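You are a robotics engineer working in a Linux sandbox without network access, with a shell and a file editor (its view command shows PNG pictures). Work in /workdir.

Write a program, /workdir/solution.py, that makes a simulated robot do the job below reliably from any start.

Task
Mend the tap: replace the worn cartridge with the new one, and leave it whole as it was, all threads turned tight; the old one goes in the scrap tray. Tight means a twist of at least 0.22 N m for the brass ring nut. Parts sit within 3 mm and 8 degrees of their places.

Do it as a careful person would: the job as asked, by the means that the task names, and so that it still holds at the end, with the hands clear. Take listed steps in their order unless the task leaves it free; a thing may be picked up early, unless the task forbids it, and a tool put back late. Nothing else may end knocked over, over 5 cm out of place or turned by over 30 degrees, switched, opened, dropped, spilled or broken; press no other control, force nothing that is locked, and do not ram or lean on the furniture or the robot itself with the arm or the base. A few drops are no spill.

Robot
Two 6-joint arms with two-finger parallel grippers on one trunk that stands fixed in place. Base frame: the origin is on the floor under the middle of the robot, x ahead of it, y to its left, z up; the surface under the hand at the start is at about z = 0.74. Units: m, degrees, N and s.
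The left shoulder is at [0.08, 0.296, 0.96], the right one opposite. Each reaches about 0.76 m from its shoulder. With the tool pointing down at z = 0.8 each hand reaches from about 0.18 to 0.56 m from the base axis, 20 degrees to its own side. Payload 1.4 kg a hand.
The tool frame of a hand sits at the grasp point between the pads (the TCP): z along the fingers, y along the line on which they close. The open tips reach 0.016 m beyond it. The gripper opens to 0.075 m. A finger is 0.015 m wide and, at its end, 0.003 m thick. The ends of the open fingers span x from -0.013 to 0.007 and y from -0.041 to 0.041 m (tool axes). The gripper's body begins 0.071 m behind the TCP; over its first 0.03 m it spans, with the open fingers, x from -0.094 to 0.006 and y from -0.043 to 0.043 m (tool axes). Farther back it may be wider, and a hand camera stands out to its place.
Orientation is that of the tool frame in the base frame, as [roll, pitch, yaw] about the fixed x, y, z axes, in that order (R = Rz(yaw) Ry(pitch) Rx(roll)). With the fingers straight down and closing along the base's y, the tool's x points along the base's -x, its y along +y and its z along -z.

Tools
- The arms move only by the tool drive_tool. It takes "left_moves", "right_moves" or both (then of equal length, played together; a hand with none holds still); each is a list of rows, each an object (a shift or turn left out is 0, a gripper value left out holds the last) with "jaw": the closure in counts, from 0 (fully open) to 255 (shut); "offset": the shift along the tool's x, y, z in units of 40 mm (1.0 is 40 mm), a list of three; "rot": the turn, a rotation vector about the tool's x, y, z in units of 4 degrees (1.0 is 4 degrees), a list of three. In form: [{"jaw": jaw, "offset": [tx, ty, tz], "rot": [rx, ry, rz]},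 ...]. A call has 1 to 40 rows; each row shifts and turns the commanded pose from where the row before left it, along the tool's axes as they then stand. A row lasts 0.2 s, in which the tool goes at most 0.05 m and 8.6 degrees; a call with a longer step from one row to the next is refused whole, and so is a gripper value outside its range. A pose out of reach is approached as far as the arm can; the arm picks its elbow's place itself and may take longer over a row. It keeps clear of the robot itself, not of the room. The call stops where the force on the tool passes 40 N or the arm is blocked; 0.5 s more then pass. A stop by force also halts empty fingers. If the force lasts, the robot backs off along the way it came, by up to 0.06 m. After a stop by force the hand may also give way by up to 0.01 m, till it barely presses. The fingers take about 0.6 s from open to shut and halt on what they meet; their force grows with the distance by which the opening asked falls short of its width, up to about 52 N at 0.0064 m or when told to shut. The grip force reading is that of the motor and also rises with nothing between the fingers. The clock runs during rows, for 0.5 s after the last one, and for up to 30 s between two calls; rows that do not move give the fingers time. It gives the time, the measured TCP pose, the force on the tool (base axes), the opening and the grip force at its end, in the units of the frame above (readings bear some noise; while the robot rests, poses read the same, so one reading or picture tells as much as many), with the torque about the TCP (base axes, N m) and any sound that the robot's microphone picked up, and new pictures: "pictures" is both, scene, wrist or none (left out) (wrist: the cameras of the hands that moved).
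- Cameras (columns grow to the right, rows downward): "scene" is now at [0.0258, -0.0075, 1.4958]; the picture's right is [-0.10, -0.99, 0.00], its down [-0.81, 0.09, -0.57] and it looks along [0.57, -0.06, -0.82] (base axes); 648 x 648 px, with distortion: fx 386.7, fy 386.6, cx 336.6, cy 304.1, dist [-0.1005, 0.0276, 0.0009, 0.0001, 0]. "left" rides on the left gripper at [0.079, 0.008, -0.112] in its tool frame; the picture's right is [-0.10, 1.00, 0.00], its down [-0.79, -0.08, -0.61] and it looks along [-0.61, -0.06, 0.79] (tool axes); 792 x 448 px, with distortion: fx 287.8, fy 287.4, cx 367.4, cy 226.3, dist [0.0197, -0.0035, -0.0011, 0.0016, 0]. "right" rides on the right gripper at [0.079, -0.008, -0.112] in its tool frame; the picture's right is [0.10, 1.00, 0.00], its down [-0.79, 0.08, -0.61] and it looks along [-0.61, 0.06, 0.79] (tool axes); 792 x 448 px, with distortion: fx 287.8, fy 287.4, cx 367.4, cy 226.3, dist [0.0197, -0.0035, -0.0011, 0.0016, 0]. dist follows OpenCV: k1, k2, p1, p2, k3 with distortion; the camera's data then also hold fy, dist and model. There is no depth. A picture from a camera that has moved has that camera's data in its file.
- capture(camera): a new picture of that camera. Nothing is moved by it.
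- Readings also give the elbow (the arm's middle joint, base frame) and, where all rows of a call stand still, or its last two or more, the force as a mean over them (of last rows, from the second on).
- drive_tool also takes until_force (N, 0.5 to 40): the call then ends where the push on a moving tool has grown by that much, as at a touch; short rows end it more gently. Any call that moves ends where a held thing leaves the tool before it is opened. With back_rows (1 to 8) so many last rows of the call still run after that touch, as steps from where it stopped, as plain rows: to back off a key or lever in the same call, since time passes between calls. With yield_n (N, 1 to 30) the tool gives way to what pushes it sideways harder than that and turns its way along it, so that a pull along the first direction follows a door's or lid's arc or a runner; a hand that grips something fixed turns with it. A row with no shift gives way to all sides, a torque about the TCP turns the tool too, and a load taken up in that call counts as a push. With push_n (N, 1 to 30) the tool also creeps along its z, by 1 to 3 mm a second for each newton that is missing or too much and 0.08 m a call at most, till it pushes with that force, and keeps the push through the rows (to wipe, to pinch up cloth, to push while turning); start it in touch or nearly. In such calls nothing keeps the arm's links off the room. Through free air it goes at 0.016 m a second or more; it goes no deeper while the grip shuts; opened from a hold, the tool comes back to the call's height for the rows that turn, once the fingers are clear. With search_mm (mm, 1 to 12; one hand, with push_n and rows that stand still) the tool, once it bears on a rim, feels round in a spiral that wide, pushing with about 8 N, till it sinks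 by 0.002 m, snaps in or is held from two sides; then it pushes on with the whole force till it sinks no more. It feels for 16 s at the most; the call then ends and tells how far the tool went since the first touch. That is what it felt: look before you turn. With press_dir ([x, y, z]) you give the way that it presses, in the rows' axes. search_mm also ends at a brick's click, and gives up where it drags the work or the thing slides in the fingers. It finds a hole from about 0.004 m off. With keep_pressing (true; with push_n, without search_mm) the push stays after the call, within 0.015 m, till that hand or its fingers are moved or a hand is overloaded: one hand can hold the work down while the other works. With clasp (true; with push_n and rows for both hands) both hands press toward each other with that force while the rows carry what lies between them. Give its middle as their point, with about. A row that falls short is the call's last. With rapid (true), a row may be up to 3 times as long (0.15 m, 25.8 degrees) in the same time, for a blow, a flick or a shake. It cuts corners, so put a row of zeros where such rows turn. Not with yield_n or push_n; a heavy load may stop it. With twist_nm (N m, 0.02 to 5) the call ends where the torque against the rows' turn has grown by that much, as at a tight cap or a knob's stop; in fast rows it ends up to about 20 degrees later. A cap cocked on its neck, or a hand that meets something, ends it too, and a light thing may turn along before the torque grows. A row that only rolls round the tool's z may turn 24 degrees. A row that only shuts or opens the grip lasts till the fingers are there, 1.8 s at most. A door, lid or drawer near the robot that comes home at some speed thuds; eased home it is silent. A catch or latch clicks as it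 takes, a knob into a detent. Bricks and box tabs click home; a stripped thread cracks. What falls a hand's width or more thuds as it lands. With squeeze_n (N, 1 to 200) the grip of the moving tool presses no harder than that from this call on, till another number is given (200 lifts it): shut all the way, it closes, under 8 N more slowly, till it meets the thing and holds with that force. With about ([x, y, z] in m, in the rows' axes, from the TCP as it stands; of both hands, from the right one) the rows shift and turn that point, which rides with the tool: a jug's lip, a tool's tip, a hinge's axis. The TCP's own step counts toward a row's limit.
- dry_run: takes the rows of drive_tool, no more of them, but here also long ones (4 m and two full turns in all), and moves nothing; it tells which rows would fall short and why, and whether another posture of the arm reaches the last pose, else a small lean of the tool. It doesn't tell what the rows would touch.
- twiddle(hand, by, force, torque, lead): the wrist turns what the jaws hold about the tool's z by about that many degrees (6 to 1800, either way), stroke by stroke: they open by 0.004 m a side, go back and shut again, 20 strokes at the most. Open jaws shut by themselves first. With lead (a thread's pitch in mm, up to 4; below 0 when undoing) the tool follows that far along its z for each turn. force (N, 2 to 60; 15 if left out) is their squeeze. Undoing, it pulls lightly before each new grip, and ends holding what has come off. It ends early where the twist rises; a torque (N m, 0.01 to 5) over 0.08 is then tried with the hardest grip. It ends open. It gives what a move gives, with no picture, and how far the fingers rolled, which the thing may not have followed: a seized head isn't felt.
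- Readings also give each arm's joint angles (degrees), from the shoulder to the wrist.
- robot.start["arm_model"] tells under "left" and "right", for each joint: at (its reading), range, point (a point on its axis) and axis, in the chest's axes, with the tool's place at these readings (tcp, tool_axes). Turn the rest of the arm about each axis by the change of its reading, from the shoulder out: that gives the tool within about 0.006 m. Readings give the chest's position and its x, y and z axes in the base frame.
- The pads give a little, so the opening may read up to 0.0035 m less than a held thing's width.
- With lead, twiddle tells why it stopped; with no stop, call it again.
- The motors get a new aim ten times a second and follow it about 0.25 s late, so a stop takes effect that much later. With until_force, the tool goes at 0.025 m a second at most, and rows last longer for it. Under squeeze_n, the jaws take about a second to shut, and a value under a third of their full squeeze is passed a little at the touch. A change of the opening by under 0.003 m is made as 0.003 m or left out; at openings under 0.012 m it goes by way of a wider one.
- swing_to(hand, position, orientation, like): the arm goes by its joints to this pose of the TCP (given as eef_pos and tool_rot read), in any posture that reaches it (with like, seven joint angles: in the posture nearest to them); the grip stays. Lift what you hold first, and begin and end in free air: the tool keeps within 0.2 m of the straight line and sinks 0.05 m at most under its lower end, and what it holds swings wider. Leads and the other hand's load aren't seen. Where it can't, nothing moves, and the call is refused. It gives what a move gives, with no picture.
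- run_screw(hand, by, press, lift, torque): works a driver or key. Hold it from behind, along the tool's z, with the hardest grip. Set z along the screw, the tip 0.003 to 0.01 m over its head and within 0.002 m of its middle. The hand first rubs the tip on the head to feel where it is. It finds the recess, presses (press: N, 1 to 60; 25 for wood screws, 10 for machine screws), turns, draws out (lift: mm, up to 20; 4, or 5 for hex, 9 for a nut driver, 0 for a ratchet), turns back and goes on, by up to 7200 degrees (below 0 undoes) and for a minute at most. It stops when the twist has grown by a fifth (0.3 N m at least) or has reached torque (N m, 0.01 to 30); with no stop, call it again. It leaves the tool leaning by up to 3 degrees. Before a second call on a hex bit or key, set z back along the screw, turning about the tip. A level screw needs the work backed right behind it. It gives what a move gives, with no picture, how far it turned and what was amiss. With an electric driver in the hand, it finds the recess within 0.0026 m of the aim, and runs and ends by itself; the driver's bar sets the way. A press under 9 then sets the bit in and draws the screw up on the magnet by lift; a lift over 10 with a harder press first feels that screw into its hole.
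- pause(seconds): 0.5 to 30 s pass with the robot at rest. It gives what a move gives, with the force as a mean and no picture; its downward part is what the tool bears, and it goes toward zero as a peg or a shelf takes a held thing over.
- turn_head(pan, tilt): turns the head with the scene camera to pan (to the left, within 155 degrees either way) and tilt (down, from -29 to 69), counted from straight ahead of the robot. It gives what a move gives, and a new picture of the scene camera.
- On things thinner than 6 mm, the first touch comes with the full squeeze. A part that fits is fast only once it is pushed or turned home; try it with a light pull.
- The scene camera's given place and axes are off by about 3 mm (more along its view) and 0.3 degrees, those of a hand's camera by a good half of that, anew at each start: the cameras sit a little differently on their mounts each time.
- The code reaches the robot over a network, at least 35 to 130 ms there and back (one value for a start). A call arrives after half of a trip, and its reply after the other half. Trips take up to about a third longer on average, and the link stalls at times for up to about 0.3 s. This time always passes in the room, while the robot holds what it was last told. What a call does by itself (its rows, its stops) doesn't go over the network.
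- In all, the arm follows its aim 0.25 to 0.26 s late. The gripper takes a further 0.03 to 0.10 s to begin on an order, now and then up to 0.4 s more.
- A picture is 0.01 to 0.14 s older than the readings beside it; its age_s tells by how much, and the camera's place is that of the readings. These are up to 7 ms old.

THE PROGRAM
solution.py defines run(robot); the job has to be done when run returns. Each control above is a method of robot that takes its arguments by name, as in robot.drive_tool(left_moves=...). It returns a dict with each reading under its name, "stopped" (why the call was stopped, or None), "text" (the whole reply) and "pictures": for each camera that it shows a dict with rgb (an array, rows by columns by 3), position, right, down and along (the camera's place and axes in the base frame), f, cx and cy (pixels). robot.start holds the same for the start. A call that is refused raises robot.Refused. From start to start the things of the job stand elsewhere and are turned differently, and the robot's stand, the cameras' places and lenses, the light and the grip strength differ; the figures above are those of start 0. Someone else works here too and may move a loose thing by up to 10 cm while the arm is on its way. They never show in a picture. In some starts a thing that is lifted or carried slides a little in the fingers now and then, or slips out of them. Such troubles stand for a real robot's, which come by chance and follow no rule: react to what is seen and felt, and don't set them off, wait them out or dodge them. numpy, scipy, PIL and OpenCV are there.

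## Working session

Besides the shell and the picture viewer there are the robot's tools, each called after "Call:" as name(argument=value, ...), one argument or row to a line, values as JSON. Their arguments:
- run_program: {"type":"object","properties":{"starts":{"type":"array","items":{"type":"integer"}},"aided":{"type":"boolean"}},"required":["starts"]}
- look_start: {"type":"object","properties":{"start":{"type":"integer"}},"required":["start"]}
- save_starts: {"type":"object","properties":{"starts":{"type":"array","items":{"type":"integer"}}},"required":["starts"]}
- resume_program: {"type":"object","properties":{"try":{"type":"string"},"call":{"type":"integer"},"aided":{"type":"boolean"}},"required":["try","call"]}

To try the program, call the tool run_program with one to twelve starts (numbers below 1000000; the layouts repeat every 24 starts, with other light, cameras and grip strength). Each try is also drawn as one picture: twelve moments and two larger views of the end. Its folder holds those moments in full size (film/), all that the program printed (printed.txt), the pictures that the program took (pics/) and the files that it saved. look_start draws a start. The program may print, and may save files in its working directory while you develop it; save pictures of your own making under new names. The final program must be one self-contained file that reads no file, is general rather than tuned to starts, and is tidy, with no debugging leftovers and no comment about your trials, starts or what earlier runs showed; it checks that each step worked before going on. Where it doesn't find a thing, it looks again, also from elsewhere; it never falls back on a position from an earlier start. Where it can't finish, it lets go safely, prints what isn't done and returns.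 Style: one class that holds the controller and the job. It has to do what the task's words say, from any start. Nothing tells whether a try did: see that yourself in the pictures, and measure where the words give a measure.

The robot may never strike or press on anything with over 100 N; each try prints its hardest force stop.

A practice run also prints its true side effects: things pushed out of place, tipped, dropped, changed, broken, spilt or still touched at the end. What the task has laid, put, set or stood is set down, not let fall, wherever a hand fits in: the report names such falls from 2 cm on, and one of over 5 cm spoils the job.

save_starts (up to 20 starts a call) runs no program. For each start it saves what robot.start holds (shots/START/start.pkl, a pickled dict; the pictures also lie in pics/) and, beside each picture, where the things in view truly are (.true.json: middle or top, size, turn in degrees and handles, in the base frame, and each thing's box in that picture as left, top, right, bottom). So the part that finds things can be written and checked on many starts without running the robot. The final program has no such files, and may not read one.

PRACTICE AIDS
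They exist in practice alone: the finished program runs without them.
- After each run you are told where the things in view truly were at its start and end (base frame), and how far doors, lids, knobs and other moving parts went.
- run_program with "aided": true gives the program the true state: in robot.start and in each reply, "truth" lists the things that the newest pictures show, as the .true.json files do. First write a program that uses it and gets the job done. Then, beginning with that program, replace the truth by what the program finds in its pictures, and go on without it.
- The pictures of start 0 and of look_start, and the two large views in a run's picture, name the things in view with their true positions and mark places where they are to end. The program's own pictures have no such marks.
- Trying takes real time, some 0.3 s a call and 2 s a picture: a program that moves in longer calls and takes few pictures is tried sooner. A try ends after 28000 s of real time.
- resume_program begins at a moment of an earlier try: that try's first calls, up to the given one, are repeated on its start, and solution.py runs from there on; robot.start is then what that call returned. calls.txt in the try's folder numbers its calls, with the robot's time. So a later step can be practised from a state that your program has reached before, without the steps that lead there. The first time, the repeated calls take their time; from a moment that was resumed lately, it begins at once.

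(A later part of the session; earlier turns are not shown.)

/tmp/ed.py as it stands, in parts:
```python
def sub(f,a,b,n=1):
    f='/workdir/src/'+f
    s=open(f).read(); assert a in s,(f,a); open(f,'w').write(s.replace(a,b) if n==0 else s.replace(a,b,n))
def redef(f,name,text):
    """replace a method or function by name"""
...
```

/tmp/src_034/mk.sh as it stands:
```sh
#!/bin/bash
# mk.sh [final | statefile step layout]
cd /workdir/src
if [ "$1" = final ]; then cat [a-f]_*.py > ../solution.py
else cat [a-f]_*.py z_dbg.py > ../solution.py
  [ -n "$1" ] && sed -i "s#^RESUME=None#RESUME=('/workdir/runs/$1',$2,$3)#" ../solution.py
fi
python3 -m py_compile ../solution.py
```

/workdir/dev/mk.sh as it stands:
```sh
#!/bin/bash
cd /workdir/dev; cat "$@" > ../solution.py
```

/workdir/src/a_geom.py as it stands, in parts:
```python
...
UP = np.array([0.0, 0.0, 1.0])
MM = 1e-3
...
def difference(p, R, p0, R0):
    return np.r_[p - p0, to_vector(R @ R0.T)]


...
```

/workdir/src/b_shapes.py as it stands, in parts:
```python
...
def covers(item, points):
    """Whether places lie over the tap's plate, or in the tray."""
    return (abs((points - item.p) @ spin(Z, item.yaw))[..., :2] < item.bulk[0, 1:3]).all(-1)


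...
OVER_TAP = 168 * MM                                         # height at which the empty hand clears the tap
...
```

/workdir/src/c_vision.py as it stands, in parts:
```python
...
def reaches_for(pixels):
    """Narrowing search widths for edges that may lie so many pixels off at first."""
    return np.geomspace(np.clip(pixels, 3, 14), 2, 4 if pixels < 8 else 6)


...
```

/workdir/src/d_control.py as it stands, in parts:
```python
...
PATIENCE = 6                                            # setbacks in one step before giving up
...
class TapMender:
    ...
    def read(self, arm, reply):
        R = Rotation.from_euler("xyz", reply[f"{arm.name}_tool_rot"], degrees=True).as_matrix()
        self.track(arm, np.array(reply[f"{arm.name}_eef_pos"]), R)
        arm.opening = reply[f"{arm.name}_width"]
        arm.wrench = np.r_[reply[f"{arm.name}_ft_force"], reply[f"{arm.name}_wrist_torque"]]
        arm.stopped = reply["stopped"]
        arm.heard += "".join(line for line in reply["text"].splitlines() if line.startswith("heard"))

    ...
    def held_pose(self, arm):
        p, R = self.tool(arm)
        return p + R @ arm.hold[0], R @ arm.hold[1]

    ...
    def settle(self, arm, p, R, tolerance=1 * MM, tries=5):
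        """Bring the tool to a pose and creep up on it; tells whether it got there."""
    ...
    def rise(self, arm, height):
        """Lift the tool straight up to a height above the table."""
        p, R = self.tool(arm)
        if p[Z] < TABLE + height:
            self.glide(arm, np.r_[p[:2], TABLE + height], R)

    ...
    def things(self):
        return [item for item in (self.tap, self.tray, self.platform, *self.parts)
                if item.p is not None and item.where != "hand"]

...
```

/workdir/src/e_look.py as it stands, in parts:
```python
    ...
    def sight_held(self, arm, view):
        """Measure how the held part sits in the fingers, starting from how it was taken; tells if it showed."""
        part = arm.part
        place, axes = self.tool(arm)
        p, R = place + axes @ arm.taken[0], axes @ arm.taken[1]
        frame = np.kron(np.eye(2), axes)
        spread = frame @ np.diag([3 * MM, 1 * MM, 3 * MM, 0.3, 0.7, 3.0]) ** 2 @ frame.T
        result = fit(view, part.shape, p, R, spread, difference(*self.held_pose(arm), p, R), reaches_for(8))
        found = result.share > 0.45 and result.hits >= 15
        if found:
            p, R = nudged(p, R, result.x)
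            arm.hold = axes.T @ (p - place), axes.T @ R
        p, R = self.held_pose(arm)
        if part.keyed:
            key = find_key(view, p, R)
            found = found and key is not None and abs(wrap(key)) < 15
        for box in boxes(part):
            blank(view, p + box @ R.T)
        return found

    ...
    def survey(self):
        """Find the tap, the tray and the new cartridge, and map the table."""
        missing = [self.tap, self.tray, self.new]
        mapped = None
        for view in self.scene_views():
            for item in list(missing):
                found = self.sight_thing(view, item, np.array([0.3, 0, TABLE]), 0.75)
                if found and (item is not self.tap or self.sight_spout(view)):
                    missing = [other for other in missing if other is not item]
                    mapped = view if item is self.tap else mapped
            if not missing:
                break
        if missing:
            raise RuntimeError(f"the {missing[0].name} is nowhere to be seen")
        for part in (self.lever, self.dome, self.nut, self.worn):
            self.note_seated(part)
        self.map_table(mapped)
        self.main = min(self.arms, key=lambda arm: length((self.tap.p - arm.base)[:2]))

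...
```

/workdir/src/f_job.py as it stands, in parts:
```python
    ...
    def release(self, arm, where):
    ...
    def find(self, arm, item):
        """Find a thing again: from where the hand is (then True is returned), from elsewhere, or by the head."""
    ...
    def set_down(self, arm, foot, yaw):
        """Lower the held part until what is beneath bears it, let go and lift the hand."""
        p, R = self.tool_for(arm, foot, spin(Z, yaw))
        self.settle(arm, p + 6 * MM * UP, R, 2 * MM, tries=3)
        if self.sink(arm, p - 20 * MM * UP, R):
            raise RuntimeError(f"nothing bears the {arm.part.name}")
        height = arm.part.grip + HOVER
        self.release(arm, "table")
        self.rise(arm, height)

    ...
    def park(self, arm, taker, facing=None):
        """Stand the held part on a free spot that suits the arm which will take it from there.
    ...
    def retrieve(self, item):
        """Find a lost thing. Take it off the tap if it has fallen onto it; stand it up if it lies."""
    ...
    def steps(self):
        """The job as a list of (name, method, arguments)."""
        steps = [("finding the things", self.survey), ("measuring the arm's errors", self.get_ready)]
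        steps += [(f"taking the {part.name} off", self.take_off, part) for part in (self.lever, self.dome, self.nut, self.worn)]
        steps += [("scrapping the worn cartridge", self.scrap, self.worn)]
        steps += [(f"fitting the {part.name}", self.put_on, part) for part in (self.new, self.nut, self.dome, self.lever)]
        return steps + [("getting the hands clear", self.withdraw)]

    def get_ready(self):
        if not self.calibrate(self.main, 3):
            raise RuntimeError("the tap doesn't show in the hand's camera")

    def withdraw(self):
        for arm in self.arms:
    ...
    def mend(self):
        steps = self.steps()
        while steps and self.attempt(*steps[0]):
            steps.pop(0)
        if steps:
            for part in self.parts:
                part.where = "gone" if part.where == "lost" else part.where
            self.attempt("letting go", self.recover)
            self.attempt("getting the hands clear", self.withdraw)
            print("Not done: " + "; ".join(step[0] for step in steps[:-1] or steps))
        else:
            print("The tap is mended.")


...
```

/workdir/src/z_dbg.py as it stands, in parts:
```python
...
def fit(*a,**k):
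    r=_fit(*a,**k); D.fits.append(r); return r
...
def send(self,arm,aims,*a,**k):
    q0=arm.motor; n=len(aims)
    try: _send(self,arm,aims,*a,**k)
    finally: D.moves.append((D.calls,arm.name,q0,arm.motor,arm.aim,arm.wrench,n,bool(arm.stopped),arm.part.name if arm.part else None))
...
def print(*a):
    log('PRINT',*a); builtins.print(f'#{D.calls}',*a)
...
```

```bash
cd /workdir/src; python3 - <<'E'
exec(open('/tmp/ed.py').read())
sub('e_look.py','''        result = fit(view, part.shape, p, R, spread, difference(*self.held_pose(arm), p, R), reaches_for(8))
''','''        start = difference(*self.held_pose(arm), p, R)
        results = [fit(view, part.shape, p, R, spread, start - np.r_[slid * UP, 0, 0, 0], reaches_for(8))
                   for slid in (0, 7 * MM)]
        result = results[int(results[1].share > results[0].share + 0.1)]
''')
sub('f_job.py','self.settle(arm, p + 6 * MM * UP, R, 2 * MM, tries=3)','self.settle(arm, p + 12 * MM * UP, R, 2 * MM, tries=3)')
sub('e_look.py','''        if missing:
            raise RuntimeError(f"the {missing[0].name} is nowhere to be seen")
''','''        if mapped is None:
            raise RuntimeError("the tap is nowhere to be seen")
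        for item in missing:
            item.p, item.where = self.tap.p, "lost"
''')
sub('e_look.py','"""Find the tap, the tray and the new cartridge, and map the table."""','''"""Find the tap, the tray and the new cartridge, and map the table.

        What the head doesn't see may be hidden by the tap, and is left for the hand to find.
        """''')
sub('f_job.py','''            raise RuntimeError("the tap doesn't show in the hand's camera")
''','''            raise RuntimeError("the tap doesn't show in the hand's camera")
        self.retrieve_all()
''')
redef('f_job.py','recover','''
    def let_go(self):
        """Empty the hands, safely, and lift them clear of the things."""
        for arm in self.arms:
            if arm.part and arm.part.where == "tap":
                self.release(arm, "tap")
            if not arm.part:
                self.send(arm, [], opening=max(arm.opening, 58 * MM))
            self.rise(arm, OVER_TAP)
            if arm.part:
                self.park(arm, arm)

    def retrieve_all(self):
        for item in (self.tray, *self.parts):
            if item.where == "lost" or item.lying and not covers(self.tray, item.p):
                self.retrieve(item)

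    def recover(self):
        self.let_go()
        self.retrieve_all()
''')
sub('f_job.py','''            for part in self.parts:
                part.where = "gone" if part.where == "lost" else part.where
            self.attempt("letting go", self.recover)
            self.attempt("getting the hands clear", self.withdraw)
''','''            self.give_up()
''')
redef('f_job.py','attempt','''
    def attempt(self, name, method, *arguments, remedy=None):
        """Do one step, again after each setback and its remedy; tells whether it got done."""
        for setbacks in range(PATIENCE):
            try:
                if setbacks and remedy:
                    remedy()
                method(*arguments)
                return True
            except (RuntimeError, self.robot.Refused) as error:
                print(f"Setback while {name}: {error}")
        return False
''')
sub('f_job.py','self.attempt(*steps[0])','self.attempt(*steps[0], remedy=self.recover)')
sub('f_job.py','''            self.give_up()
''','''            self.attempt("letting go", self.let_go)
            self.attempt("getting the hands clear", self.withdraw)
''')
E
./mk.sh; sed -n '/def let_go/,$p' f_job.py | head -30
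```

```text
    def let_go(self):
        """Empty the hands, safely, and lift them clear of the things."""
        for arm in self.arms:
            if arm.part and arm.part.where == "tap":
                self.release(arm, "tap")
            if not arm.part:
                self.send(arm, [], opening=max(arm.opening, 58 * MM))
            self.rise(arm, OVER_TAP)
            if arm.part:
                self.park(arm, arm)

    def retrieve_all(self):
        for item in (self.tray, *self.parts):
            if item.where == "lost" or item.lying and not covers(self.tray, item.p):
                self.retrieve(item)

    def recover(self):
        self.let_go()
        self.retrieve_all()

    def retrieve(self, item):
        """Find a lost thing. Take it off the tap if it has fallen onto it; stand it up if it lies."""
        arm = min(self.arms, key=lambda arm: length(self.tool(arm)[0] - item.p))
        if item is not self.tray and length((item.p - self.tap.p)[:2]) < 0.04 and not item.lying:
            self.go_over_tap(self.tap.p + OVER_TAP * UP, pointing(*self.cheapest(self.tap_costs(item))), OPEN)
            height = self.height_over_seat(item)
            if height < np.inf:
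                self.note_seated(item)
                item.p[Z] += height
                self.pull_off(item)
```

Call:
run_program(
  starts=[44,45,47,48,49,50,51,52,53,54,55,56],
  aided=true,
)

```text
start 44: the program ran to its end; ended at 586 s after 408 calls; force stops 0; side effects: none; picture: runs/036_start44/film.png
truly, at the start (base frame, m): new cartridge middle [0.545, -0.018, 0.773], turned 57.0 degrees; chrome dome middle [0.49, 0.2, 0.832], turned -90.0 degrees; tap lever middle [0.49, 0.168, 0.871], turned -90.0 degrees; scrap tray top [0.301, 0.016, 0.744], turned -97.0 degrees; 60 mm tile wedge middle [0.305, -0.41, 0.746], turned -99.0 degrees; scrap tray middle [0.301, 0.016, 0.755], turned -97.0 degrees
truly, at the end (base frame, m): new cartridge middle [0.488, 0.2, 0.838], turned -90.0 degrees; brass ring nut middle [0.49, 0.2, 0.83], turned -41.0 degrees; chrome dome middle [0.49, 0.2, 0.832], turned -68.0 degrees; tap lever middle [0.49, 0.168, 0.871], turned -90.0 degrees; worn cartridge middle [0.299, 0.02, 0.777], turned -130.0 degrees; scrap tray top [0.301, 0.016, 0.744], turned -97.0 degrees; 60 mm tile wedge middle [0.305, -0.41, 0.746], turned -99.0 degrees
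#408 The tap is mended.

start 45: the program ran to its end; ended at 604 s after 448 calls; force stops 0; side effects: none; picture: runs/036_start45/film.png
truly, at the start (base frame, m): new cartridge middle [0.487, 0.017, 0.773], turned -98.0 degrees; chrome dome middle [0.49, 0.25, 0.832], turned -90.0 degrees; tap lever middle [0.49, 0.218, 0.871], turned -90.0 degrees; scrap tray top [0.396, -0.169, 0.744], turned -13.0 degrees; 60 mm tile wedge middle [0.305, -0.36, 0.746], turned -99.0 degrees; scrap tray middle [0.396, -0.169, 0.755], turned -13.0 degrees
truly, at the end (base frame, m): new cartridge middle [0.488, 0.25, 0.838], turned -90.0 degrees; chrome dome middle [0.49, 0.25, 0.832], turned -62.0 degrees; tap lever middle [0.49, 0.218, 0.871], turned -90.0 degrees; worn cartridge middle [0.394, -0.17, 0.777], turned 159.0 degrees; scrap tray top [0.396, -0.169, 0.744], turned -13.0 degrees; 60 mm tile wedge middle [0.305, -0.36, 0.746], turned -99.0 degrees
#448 The tap is mended.

start 47: the program ran to its end; ended at 652 s after 484 calls; force stops 0; side effects: none; picture: runs/036_start47/film.png
truly, at the start (base frame, m): new cartridge middle [0.432, -0.103, 0.773], turned 17.0 degrees; chrome dome middle [0.49, 0.25, 0.832], turned -90.0 degrees; tap lever middle [0.49, 0.218, 0.871], turned -90.0 degrees; scrap tray top [0.57, -0.168, 0.744], turned 61.0 degrees; 60 mm tile wedge middle [0.305, -0.36, 0.746], turned -99.0 degrees; scrap tray middle [0.57, -0.168, 0.755], turned 61.0 degrees
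truly, at the end (base frame, m): new cartridge middle [0.488, 0.25, 0.838], turned -90.0 degrees; brass ring nut middle [0.49, 0.25, 0.83], turned -39.0 degrees; chrome dome middle [0.49, 0.25, 0.832], turned -71.0 degrees; tap lever middle [0.49, 0.218, 0.871], turned -90.0 degrees; worn cartridge middle [0.572, -0.169, 0.777], turned -69.0 degrees; scrap tray top [0.57, -0.168, 0.744], turned 61.0 degrees; 60 mm tile wedge middle [0.305, -0.36, 0.746], turned -99.0 degrees
#484 The tap is mended.

start 48: the program ran to its end; ended at 697 s after 491 calls; force stops 0; side effects: none; picture: runs/036_start48/film.png
truly, at the start (base frame, m): new cartridge middle [0.59, 0.044, 0.773], turned 65.0 degrees; chrome dome middle [0.49, 0.2, 0.832], turned -90.0 degrees; tap lever middle [0.49, 0.168, 0.871], turned -90.0 degrees; scrap tray top [0.5, -0.272, 0.744], turned -105.0 degrees; scrap tray middle [0.5, -0.272, 0.755], turned -105.0 degrees; 60 mm tile wedge middle [0.305, -0.41, 0.746], turned -99.0 degrees
truly, at the end (base frame, m): new cartridge middle [0.488, 0.2, 0.838], turned -90.0 degrees; brass ring nut middle [0.49, 0.2, 0.83], turned -41.0 degrees; chrome dome middle [0.49, 0.2, 0.832], turned -70.0 degrees; tap lever middle [0.49, 0.168, 0.871], turned -91.0 degrees; worn cartridge middle [0.499, -0.274, 0.777], turned 138.0 degrees; scrap tray top [0.5, -0.272, 0.744], turned -105.0 degrees; 60 mm tile wedge middle [0.305, -0.41, 0.746], turned -99.0 degrees
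#212 Setback while fitting the new cartridge: the fingers missed the new cartridge
#491 The tap is mended.

start 49: the program ran to its end; ended at 602 s after 418 calls; force stops 0; side effects: none; picture: runs/036_start49/film.png
truly, at the start (base frame, m): new cartridge middle [0.37, -0.139, 0.773], turned -38.0 degrees; chrome dome middle [0.49, 0.2, 0.832], turned -90.0 degrees; tap lever middle [0.49, 0.168, 0.871], turned -90.0 degrees; scrap tray top [0.553, -0.171, 0.744], turned -129.0 degrees; 60 mm tile wedge middle [0.305, -0.41, 0.746], turned -99.0 degrees; scrap tray middle [0.553, -0.171, 0.755], turned -129.0 degrees
truly, at the end (base frame, m): new cartridge middle [0.489, 0.199, 0.838], turned -90.0 degrees; brass ring nut middle [0.49, 0.2, 0.83], turned -35.0 degrees; chrome dome middle [0.49, 0.2, 0.832], turned -72.0 degrees; tap lever middle [0.49, 0.167, 0.871], turned -90.0 degrees; worn cartridge middle [0.553, -0.174, 0.777], turned -110.0 degrees; scrap tray top [0.553, -0.171, 0.744], turned -129.0 degrees; 60 mm tile wedge middle [0.305, -0.41, 0.746], turned -99.0 degrees
#418 The tap is mended.

start 50: the program ran to its end; ended at 597 s after 450 calls; force stops 0; side effects: none; picture: runs/036_start50/film.png
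truly, at the start (base frame, m): new cartridge middle [0.45, -0.106, 0.773], turned -122.0 degrees; chrome dome middle [0.54, 0.3, 0.832], turned -90.0 degrees; tap lever middle [0.54, 0.268, 0.871], turned -90.0 degrees; scrap tray top [0.492, -0.274, 0.744], turned -99.0 degrees; 60 mm tile wedge middle [0.355, -0.31, 0.746], turned -99.0 degrees; scrap tray middle [0.492, -0.274, 0.755], turned -99.0 degrees
truly, at the end (base frame, m): new cartridge middle [0.538, 0.3, 0.838], turned -90.0 degrees; chrome dome middle [0.54, 0.3, 0.832], turned -89.0 degrees; tap lever middle [0.539, 0.268, 0.871], turned -91.0 degrees; worn cartridge middle [0.493, -0.274, 0.777], turned 148.0 degrees; scrap tray top [0.492, -0.274, 0.744], turned -99.0 degrees
#450 The tap is mended.

start 51: the program ran to its end; ended at 691 s after 484 calls; force stops 0; side effects: none; picture: runs/036_start51/film.png
truly, at the start (base frame, m): new cartridge middle [0.574, -0.128, 0.773], turned 159.0 degrees; chrome dome middle [0.49, 0.25, 0.832], turned -90.0 degrees; tap lever middle [0.49, 0.218, 0.871], turned -90.0 degrees; scrap tray top [0.412, -0.284, 0.744], turned -91.0 degrees; scrap tray middle [0.412, -0.284, 0.755], turned -91.0 degrees; 60 mm tile wedge middle [0.305, -0.36, 0.746], turned -99.0 degrees; leaflet middle [0.752, -0.056, 0.873], turned -100.0 degrees
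truly, at the end (base frame, m): new cartridge middle [0.488, 0.25, 0.838], turned -90.0 degrees; chrome dome middle [0.49, 0.25, 0.832], turned -69.0 degrees; tap lever middle [0.401, 0.268, 0.757], turned -78.0 degrees; worn cartridge middle [0.414, -0.286, 0.777], turned 122.0 degrees; scrap tray top [0.412, -0.284, 0.744], turned -91.0 degrees; 60 mm tile wedge middle [0.305, -0.36, 0.746], turned -99.0 degrees
#24 Setback while taking the lever off: the lever slipped out of the fingers
#197 Setback while fitting the new cartridge: the fingers missed the new cartridge
#431 Setback while fitting the lever: the lever is no longer where it was
#440 Setback while fitting the lever: the lever is no longer where it was
#453 Setback while fitting the lever: the lever is no longer where it was
#461 Setback while fitting the lever: the lever is no longer where it was
#469 Setback while fitting the lever: the lever is no longer where it was
#480 Setback while fitting the lever: the lever is no longer where it was
#484 Not done: fitting the lever

start 52: the program ran to its end; ended at 605 s after 456 calls; force stops 0; side effects: none; picture: runs/036_start52/film.png
truly, at the start (base frame, m): new cartridge middle [0.472, -0.116, 0.773], turned 128.0 degrees; chrome dome middle [0.49, 0.3, 0.832], turned -90.0 degrees; tap lever middle [0.49, 0.268, 0.871], turned -90.0 degrees; scrap tray top [0.455, 0.033, 0.744], turned -86.0 degrees; 60 mm tile wedge middle [0.305, -0.31, 0.746], turned -99.0 degrees; scrap tray middle [0.455, 0.033, 0.755], turned -86.0 degrees
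truly, at the end (base frame, m): new cartridge middle [0.489, 0.3, 0.838], turned -90.0 degrees; brass ring nut middle [0.49, 0.3, 0.83], turned -39.0 degrees; chrome dome middle [0.49, 0.3, 0.832], turned -61.0 degrees; tap lever middle [0.49, 0.268, 0.871], turned -91.0 degrees; worn cartridge middle [0.452, 0.033, 0.777], turned -130.0 degrees; scrap tray top [0.455, 0.033, 0.744], turned -86.0 degrees; 60 mm tile wedge middle [0.305, -0.31, 0.746], turned -99.0 degrees
#456 The tap is mended.

start 53: the program ran to its end; ended at 622 s after 455 calls; force stops 0; side effects: none; picture: runs/036_start53/film.png
truly, at the start (base frame, m): new cartridge middle [0.607, 0.148, 0.773], turned 115.0 degrees; chrome dome middle [0.49, 0.25, 0.832], turned -90.0 degrees; tap lever middle [0.49, 0.218, 0.871], turned -90.0 degrees; scrap tray top [0.56, -0.244, 0.744], turned -123.0 degrees; 60 mm tile wedge middle [0.305, -0.36, 0.746], turned -99.0 degrees; scrap tray middle [0.56, -0.244, 0.755], turned -123.0 degrees
truly, at the end (base frame, m): new cartridge middle [0.488, 0.249, 0.838], turned -90.0 degrees; brass ring nut middle [0.49, 0.25, 0.83], turned -30.0 degrees; chrome dome middle [0.49, 0.25, 0.832], turned -79.0 degrees; tap lever middle [0.49, 0.218, 0.871], turned -90.0 degrees; worn cartridge middle [0.582, -0.246, 0.777], turned -102.0 degrees; scrap tray top [0.561, -0.244, 0.744], turned -123.0 degrees; 60 mm tile wedge middle [0.305, -0.36, 0.746], turned -99.0 degrees
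#455 The tap is mended.

start 54: the program ran to its end; ended at 601 s after 419 calls; force stops 0; side effects: none; picture: runs/036_start54/film.png
truly, at the start (base frame, m): new cartridge middle [0.337, 0.238, 0.773], turned -105.0 degrees; chrome dome middle [0.49, 0.3, 0.832], turned -90.0 degrees; tap lever middle [0.49, 0.268, 0.871], turned -90.0 degrees; scrap tray top [0.438, -0.14, 0.744], turned -68.0 degrees; 60 mm tile wedge middle [0.305, -0.31, 0.746], turned -99.0 degrees; scrap tray middle [0.438, -0.14, 0.755], turned -68.0 degrees
truly, at the end (base frame, m): new cartridge middle [0.489, 0.299, 0.838], turned -90.0 degrees; brass ring nut middle [0.49, 0.3, 0.83], turned -46.0 degrees; chrome dome middle [0.49, 0.3, 0.832], turned -59.0 degrees; tap lever middle [0.49, 0.267, 0.871], turned -90.0 degrees; worn cartridge middle [0.439, -0.14, 0.777], turned 168.0 degrees; scrap tray top [0.438, -0.14, 0.744], turned -68.0 degrees; 60 mm tile wedge middle [0.305, -0.31, 0.746], turned -99.0 degrees
#419 The tap is mended.

start 55: the program ran to its end; ended at 632 s after 444 calls; force stops 0; side effects: none; picture: runs/036_start55/film.png
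truly, at the start (base frame, m): new cartridge middle [0.529, 0.197, 0.773], turned 127.0 degrees; chrome dome middle [0.49, 0.35, 0.832], turned -90.0 degrees; tap lever middle [0.49, 0.318, 0.871], turned -90.0 degrees; scrap tray top [0.445, -0.191, 0.744], turned -54.0 degrees; 60 mm tile wedge middle [0.305, -0.26, 0.746], turned -99.0 degrees; scrap tray middle [0.445, -0.191, 0.755], turned -54.0 degrees
truly, at the end (base frame, m): new cartridge middle [0.488, 0.35, 0.838], turned -90.0 degrees; chrome dome middle [0.49, 0.35, 0.832], turned -123.0 degrees; tap lever middle [0.49, 0.318, 0.871], turned -89.0 degrees; worn cartridge middle [0.443, -0.192, 0.777], turned 149.0 degrees; scrap tray top [0.445, -0.191, 0.744], turned -54.0 degrees
#444 The tap is mended.

start 56: the program ran to its end; ended at 735 s after 526 calls; force stops 0; side effects: none; picture: runs/036_start56/film.png
truly, at the start (base frame, m): new cartridge middle [0.605, -0.048, 0.773], turned -107.0 degrees; chrome dome middle [0.49, 0.25, 0.832], turned -90.0 degrees; tap lever middle [0.49, 0.218, 0.871], turned -90.0 degrees; scrap tray top [0.604, -0.241, 0.744], turned -59.0 degrees; 60 mm tile wedge middle [0.305, -0.36, 0.746], turned -99.0 degrees; scrap tray middle [0.604, -0.241, 0.755], turned -59.0 degrees
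truly, at the end (base frame, m): new cartridge middle [0.488, 0.25, 0.838], turned -90.0 degrees; brass ring nut middle [0.49, 0.25, 0.83], turned -33.0 degrees; chrome dome middle [0.49, 0.25, 0.832], turned -61.0 degrees; tap lever middle [0.49, 0.218, 0.871], turned -90.0 degrees; worn cartridge middle [0.596, -0.221, 0.777], turned 61.0 degrees; scrap tray top [0.604, -0.241, 0.744], turned -59.0 degrees; 60 mm tile wedge middle [0.305, -0.36, 0.746], turned -99.0 degrees
#415 Setback while fitting the lever: the lever can't be seen in the fingers
#463 Setback while fitting the lever: the lever can't be seen in the fingers
#526 The tap is mended.
```

```bash
cd /workdir; c() { sed -n "$2p" runs/$1/log.txt | sed 's/ lead\[.*//; s/ off \[.*//' | cut -c1-190; echo; }; n=$(grep -n SLIP runs/036_start51/log.txt | head -1 | cut -d: -f1); c 036_start51 $((n-5)),$((n+16)); src/lg 036_start51 'put_on(lever' 24 "rise|recover"
```

```text
  sight_held(left) pic 8 True [(40, 0.66), (40, 0.67)] hold [4.6 -0.9 21.4] x [-0.8 1. -2.4 -0.3 -0. -0.1] ERR [-0.9 1.1 -0.8] yaw 0.3 tilt 0.9/1
  sight_tap(left) pic 8 True [(88, 0.79)] x [-0.5 0. 0.2 0. -0. -0.1] p [-4.2 -1.2 162.7]
   held at [-5.5 1.6 141.] ERR [-0.5 1.1 -1.] yaw 0.4 tilt 0.8/1
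  > park(left,left) #23 t38.2
    !! 24 ['heard: thud', 'stopped in row 21 (left hand): the held thing left the tool; the commanded pose is now the measured one']
    SLIP 24 [[0.4073, 0.4347, 0.8613], [0.0365, -0.5673, 1.0026]]
PRINT Setback while taking the lever off: the lever slipped out of the fingers
> recover() #24 t42.9
  rise(left,0.168) #26 t45.2 l p[-84.3 178.3 168.4] h19 tl7.9,-0.3 w57.9 F[-1.9 -1.6 -1.9] Tz0.02
  rise(right,0.168) #27 t46.0 r p[-450.9 -816.1 262.5] h-95 tl10.2,0.2 w75.0 F[0.3 -0.2 -0.4] Tz-0.03
  > retrieve(lever) #27 t46.0
    > find(left,lever) #27 t46.0
      sight_thing(lever,0.13,left) pic 9 True [(0, 0.0), (60, 0.77)] [-94.6 54.5 0.] -78 ERR [1.1 4.8 0.] yaw 0.1 tilt 0.0/0
> take_off(lever) #28 t46.0
> take_off(dome) #28 t46.0
  travel(left,0.075) #29 t49.9 l p[-1.1 2.2 162.4] h-30 tl5.3,-0.0 w74.8 F[-4.6 0.7 -1.8] Tz0.03
  sight_tap(left) pic 10 True [(105, 0.77)] x [0.1 -0.6 -0.1 0. -0. -0.] p [-1.7 2.4 162.8]
  settle(left,0.001) True #34 t53.9 l p[1.1 -0.1 95.6] h-30 tl5.2,0.0 w74.8 F[7.6 -2.6 -0.7] Tz-0.01
  sight_tap(left) pic 11 True [(88, 0.73)] x [0.3 0.1 0.5 0.2 -0.2 0.1] p [0.4 0.3 95.3]
  grasp(left,dome) #36 t55.8 l p[0.9 1.1 94.9] h-30 tl5.3,0.1 w52.1 F[1.4 -0.5 0.3] Tz-0.05
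  sight_held(left) pic 12 True [(49, 0.68), (50, 0.69)] hold [1.5 -1. 21.2] x [0.3 -1.3 -1.5 -0.6 -0.1 2.3] ERR [0.8 -0.1 -1.2] yaw 0.0 tilt 0.6/0
  sight_tap(left) pic 12 True [(93, 0.81)] x [0. -0.9 -0.1 -0.1 -0. 0.] p [0.7 1.7 95.]

> put_on(lever) #426 t626.5
  > pick(left,lever) #426 t626.5
    travel(left,0.065) #427 t630.8 l p[-90.7 53.8 96.7] h-0 tl35.2,-0.4 w64.9 F[-1. -0.3 2.] Tz-0.04
    > find(left,lever) #427 t630.8
      sight_tap(left) pic 81 True [(77, 0.55)] x [-0.9 1.3 1.7 0.2 -0.1 -0.] p [-90.6 53.1 96.]
      sight_thing(lever,0.13,left) pic 81 True [(46, 0.55), (47, 0.56), (32, 0.45), (5, 0.42), (10, 0.27)] [-96.6 49.4 0.] -78 ERR [-0.9 -0.4 0.] yaw -0.5 tilt 0.0/0
    settle(left,0.0025) True #429 t632.7 l p[-97.1 49.3 58.1] h-0 tl34.9,-0.0 w64.9 F[-0.1 0.8 3.5] Tz-0.02
    sight_thing(lever,0,left) pic 82 False [(40, 0.48)]
PRINT Setback while fitting the lever: the lever is no longer where it was
> put_on(lever) #434 t637.0
  > pick(left,lever) #434 t637.0
    travel(left,0.065) #435 t638.6 l p[-94.2 51.6 98.5] h0 tl35.0,0.2 w64.9 F[-0.6 -0.6 2.6] Tz0.00
    > find(left,lever) #435 t638.6
      sight_tap(left) pic 83 True [(74, 0.53)] x [-1. 0.2 0.4 0.1 -0. -0.1] p [-94.1 51.6 98.2]
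      sight_thing(lever,0.13,left) pic 83 True [(46, 0.55), (46, 0.55), (28, 0.4), (5, 0.38), (10, 0.28)] [-96.5 49.4 0.] -78 ERR [-0.7 -0.3 0.] yaw -0.4 tilt 0.0/0
    settle(left,0.0025) True #438 t641.5 l p[-95.2 50.4 61.] h-0 tl35.3,0.1 w64.9 F[3.7 -0.7 -2.1] Tz0.07
    sight_thing(lever,0,left) pic 84 False [(41, 0.49)]
PRINT Setback while fitting the lever: the lever is no longer where it was
> put_on(lever) #443 t645.5
  > pick(left,lever) #443 t645.5
    travel(left,0.065) #444 t647.2 l p[-96. 50.7 94.] h0 tl34.5,0.1 w64.9 F[0.1 0.7 2.1] Tz-0.01
    > find(left,lever) #444 t647.2
      sight_tap(left) pic 85 True [(78, 0.56)] x [-0.6 0.6 0.4 0.1 -0.1 0.1] p [-95.9 50.5 94.1]
      sight_thing(lever,0.13,left) pic 85 False [(43, 0.52), (43, 0.52), (28, 0.39), (4, 0.29), (8, 0.22)]
```

```bash
cd /workdir; for s in 48 51; do grep -B13 "fingers missed" runs/036_start$s/log.txt | sed 's/ lead\[.*//; s/ off \[.*//' | cut -c1-175; done; src/lg 036_start56 'put_on(lever' 200 | grep -E "sight_held|sight_thing|PRINT" | cut -c1-140 | head -30
```

```text
  > find(right,worn cartridge) #194 t293.3
    sight_thing(worn cartridge,0.13,right) pic 39 True [(33, 0.92), (33, 0.89)] [17.1 -477. 0.] 2 ERR [8.7 -2.3 -4.] yaw 0.0 tilt 0.0/0
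> put_on(new cartridge) #195 t293.3
  travel(right) #196 t298.9 r p[-440.3 -768. 261.2] h-95 tl8.4,0.7 w57.8 F[-0.2 -1. 1.2] Tz0.03
  > pick(left,new cartridge) #196 t298.9
    travel(left,0.058) #197 t306.2 l p[101.2 -163. 122.7] h-80 tl40.4,1.0 w57.6 F[-8.4 3.9 -0.6] Tz0.02
    > find(left,new cartridge) #197 t306.2
      sight_thing(new cartridge,0.13,left) pic 40 True [(42, 0.76), (42, 0.76)] [103.8 -156.6 0.] 0 ERR [4.7 -1.1 0.] yaw 25.0 tilt 0.0/0
    settle(left,0.0025) True #199 t307.7 l p[103.8 -155.9 94.7] h-80 tl40.0,-0.1 w57.6 F[2.2 -0.9 2.1] Tz0.02
    sight_thing(new cartridge,0,left) pic 41 True [(71, 0.88)] [103.5 -156.6 0.] 0 ERR [4.4 -1. 0.] yaw 25.0 tilt 0.0/0
    settle(left,0.0015) True #204 t312.0 l p[104.6 -157.1 39.7] h-80 tl40.0,0.2 w57.6 F[-2.2 0.9 -1.4] Tz0.03
    sight_thing(new cartridge,0,left) pic 42 True [(71, 0.79)] [101.7 -156.9 0.] 0 ERR [2.6 -1.4 0.] yaw 25.0 tilt 0.0/0
    settle(left) False #210 t316.6 l p[103.8 -158.6 44.3] h-80 tl40.5,0.3 w57.6 F[-7.7 1.6 -0.7] Tz-0.01
PRINT Setback while fitting the new cartridge: the fingers missed the new cartridge
  > find(right,worn cartridge) #175 t270.7
    sight_thing(worn cartridge,0.13,right) pic 37 True [(33, 0.89), (34, 0.92)] [-70.5 -539.2 4.] 1 ERR [6.4 -2.6 0.] yaw 0.0 tilt 0.0/0
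> put_on(new cartridge) #176 t270.7
  travel(right) #177 t275.6 r p[-450.1 -815.9 258.4] h-93 tl8.6,-1.1 w57.9 F[0.5 1.7 -0.1] Tz0.02
  > pick(left,new cartridge) #177 t275.6
    travel(left,0.058) #179 t285.1 l p[89.1 -387.1 131.2] h-20 tl51.5,-1.0 w57.6 F[-5.9 6.8 -0.6] Tz-0.05
    > find(left,new cartridge) #179 t285.1
      sight_thing(new cartridge,0.13,left) pic 38 True [(41, 0.73), (38, 0.68)] [90.6 -384.6 0.] 0 ERR [6.9 -5.7 0.] yaw -69.0 tilt 0.0/0
    settle(left,0.0025) True #184 t289.2 l p[90.5 -385.4 90.5] h-20 tl49.8,-0.2 w57.6 F[8.6 -8. -1.1] Tz0.04
    sight_thing(new cartridge,0,left) pic 39 True [(74, 0.84)] [91.3 -383.6 0.] 0 ERR [7.7 -4.7 0.] yaw -69.0 tilt 0.0/0
    settle(left,0.0015) False #190 t293.6 l p[92.5 -386.4 40.] h-20 tl49.9,-0.1 w57.6 F[8.1 -8.6 -2.2] Tz0.04
    sight_thing(new cartridge,0,left) pic 40 True [(55, 0.62)] [92.9 -384.5 0.] 0 ERR [9.2 -5.6 0.] yaw -69.0 tilt 0.0/0
    settle(left) True #195 t296.7 l p[94.3 -384.5 42.2] h-20 tl49.9,-0.1 w57.6 F[-2.9 3.4 1.4] Tz0.02
PRINT Setback while fitting the new cartridge: the fingers missed the new cartridge
      sight_thing(lever,0.13,left) pic 74 True [(13, 0.21), (46, 0.94), (14, 0.39)] [-40.7 196.7 0.] 32 ERR [-4.1 1.9 0.] yaw -0.5 tilt 0.0/
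      sight_thing(lever,0.13,left) pic 75 True [(59, 0.94), (57, 0.9), (19, 0.37), (16, 0.16), (6, 0.19)] [-38. 194.8 0.] 32 ERR [-1.4 0.1 0
    sight_thing(lever,0,left) pic 76 True [(69, 0.97)] [-37.9 196.6 0.] 32 ERR [-1.4 1.8 0.] yaw 0.2 tilt 0.0/0
    sight_thing(lever,0,left) pic 77 True [(68, 0.86)] [-39.4 196.3 0.] 32 ERR [-2.9 1.5 0.] yaw 0.1 tilt 0.0/0
    sight_held(left) pic 78 True [(50, 0.91), (49, 0.86)] hold [1.1 0.4 21.1] x [1.5 1.1 -3.5 -0.1 0.1 -0.3] ERR [-1.8 2.3 0.1] yaw -0.5 til
    sight_held(left) pic 79 True [(38, 0.68), (38, 0.68)] hold [2.6 0.5 20.1] x [0.5 0.8 -0.4 -0.2 0.2 0.4] ERR [2. 0.9 -0.5] yaw 0.5 tilt 0
      sight_held(left) pic 80 True [(40, 0.71), (41, 0.75)] hold [1.8 0.8 21.5] x [0.8 -0.2 -1.9 -0.2 0.1 0.2] ERR [2.1 0.7 -1.6] yaw 0.6 ti
      sight_held(left) pic 81 True [(37, 0.66), (37, 0.69)] hold [1.7 0.7 21.6] x [0.7 -0.2 -1.8 -0.2 0.1 0.2] ERR [1.8 0.8 -1.1] yaw 0.8 ti
      sight_held(left) pic 82 True [(38, 0.68), (37, 0.66)] hold [1.6 0.7 21.9] x [0.7 -0.4 -2.1 -0.1 0.1 0.1] ERR [1.8 0.8 -2.8] yaw -0.0 t
      sight_held(left) pic 83 True [(37, 0.69), (37, 0.66)] hold [1.6 0.7 21.9] x [0.7 -0.3 -1.9 -0.1 0.1 0.2] ERR [2.3 1.1 -1.] yaw -0.2 ti
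PRINT Setback while fitting the lever: the lever can't be seen in the fingers
    sight_held(left) pic 84 True [(43, 0.75), (43, 0.75)] hold [0.1 0.2 23.6] x [1.6 1.2 -3.7 -0.3 0.3 0.8] ERR [-1.6 2.3 -4.2] yaw 0.2 tilt
      sight_thing(lever,0.13,left) pic 85 True [(59, 0.92), (59, 0.92), (25, 0.49)] [-96.2 174.5 0.] 31 ERR [-2.7 1.8 0.] yaw -0.8 tilt 0.0/
    sight_thing(lever,0,left) pic 86 True [(68, 0.94)] [-96.8 174.8 0.] 31 ERR [-3.3 2. 0.] yaw -0.8 tilt 0.0/0
    sight_thing(lever,0,left) pic 87 True [(65, 0.89)] [-97.4 174.5 0.] 31 ERR [-3.9 1.8 0.] yaw -0.9 tilt 0.0/0
    sight_held(left) pic 88 True [(49, 0.89), (45, 0.8)] hold [1. 0.4 21.5] x [1.5 1.5 -3.1 0. 0. -0.5] ERR [-0.9 2.1 0.2] yaw -0.2 tilt 0.8
    sight_held(left) pic 89 True [(35, 0.62), (39, 0.71)] hold [2.7 0.7 19.9] x [0.8 -1. -2.5 -0.1 0.1 0.1] ERR [2.3 1.5 -1.1] yaw 0.3 tilt 
      sight_held(left) pic 90 True [(37, 0.66), (38, 0.68)] hold [1.6 0.9 21.4] x [0.9 -1.6 -3.1 -0.1 0.1 -0.2] ERR [2. -0.3 -1.4] yaw -0.6 
      sight_held(left) pic 91 True [(37, 0.67), (35, 0.64)] hold [2.6 0.8 19.6] x [0.8 -1. -2.4 -0.2 0.1 -0.] ERR [1.2 1.8 0.1] yaw 0.6 tilt
      sight_held(left) pic 92 True [(36, 0.64), (36, 0.64)] hold [1.6 0.9 21.6] x [0.9 -1.6 -3.4 -0.1 0.1 -0.3] ERR [1.9 0.9 -2.7] yaw -0.8 
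      sight_held(left) pic 93 True [(37, 0.66), (38, 0.69)] hold [2.3 0.8 20.3] x [0.7 -0. -0.8 -0.2 0.1 0.4] ERR [1.3 1.2 -1.4] yaw 0.5 til
PRINT Setback while fitting the lever: the lever can't be seen in the fingers
    sight_held(left) pic 94 True [(50, 0.91), (42, 0.75)] hold [1.4 0.6 20.6] x [1.1 1.3 -2.4 -0.1 0.1 -0.1] ERR [-2.7 1.7 -2.8] yaw -0.2 ti
      sight_thing(lever,0.13,left) pic 95 True [(56, 0.88), (56, 0.88), (23, 0.45)] [-94.1 173.7 0.] 31 ERR [-2.6 0.9 0.] yaw -0.7 tilt 0.0/
    sight_thing(lever,0,left) pic 96 True [(68, 0.96)] [-94. 173.9 0.] 31 ERR [-2.5 1.2 0.] yaw -0.8 tilt 0.0/0
    sight_thing(lever,0,left) pic 97 True [(66, 0.92)] [-94.8 173.4 0.] 32 ERR [-3.3 0.6 0.] yaw -0.4 tilt 0.0/0
    sight_held(left) pic 98 True [(45, 0.78), (46, 0.81)] hold [-0.6 0.1 23.3] x [2.2 1.2 -3.2 0. -0. 0.1] ERR [-0.5 2.2 -0.6] yaw -0.4 tilt
    sight_held(left) pic 99 True [(40, 0.7), (39, 0.7)] hold [0.5 0.9 22.9] x [0.9 -0.6 -1.2 -0.2 0.2 0.2] ERR [1.6 -0.5 -3.4] yaw -0.3 tilt
      sight_held(left) pic 100 True [(35, 0.64), (35, 0.64)] hold [1.4 0.8 20.9] x [0.8 -0.4 -0.9 -0.3 0.2 0.3] ERR [2.4 2.2 0.1] yaw 0.4 ti
      sight_held(left) pic 101 True [(36, 0.65), (34, 0.61)] hold [1.1 0.7 21.8] x [0.9 -0.6 -1.3 -0.2 0.1 0.2] ERR [1.9 0.7 -1.1] yaw -0.0 
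```

```bash
cd /workdir; ls; wc -l src/*.py; cat src/mk.sh
```

```text
__pycache__
dev
pics
runs
shots
solution.py
src
start0
  119 src/a_geom.py
  132 src/b_shapes.py
  216 src/c_vision.py
  299 src/d_control.py
  236 src/e_look.py
  587 src/f_job.py
   55 src/lib.py
  100 src/z_dbg.py
 1744 total
#!/bin/bash
# mk.sh [final | statefile step layout]
cd /workdir/src
if [ "$1" = final ]; then cat [a-f]_*.py > ../solution.py
else cat [a-f]_*.py z_dbg.py > ../solution.py
  [ -n "$1" ] && sed -i "s#^RESUME=None#RESUME=('/workdir/runs/$1',$2,$3)#" ../solution.py
fi
python3 -m py_compile ../solution.py
```

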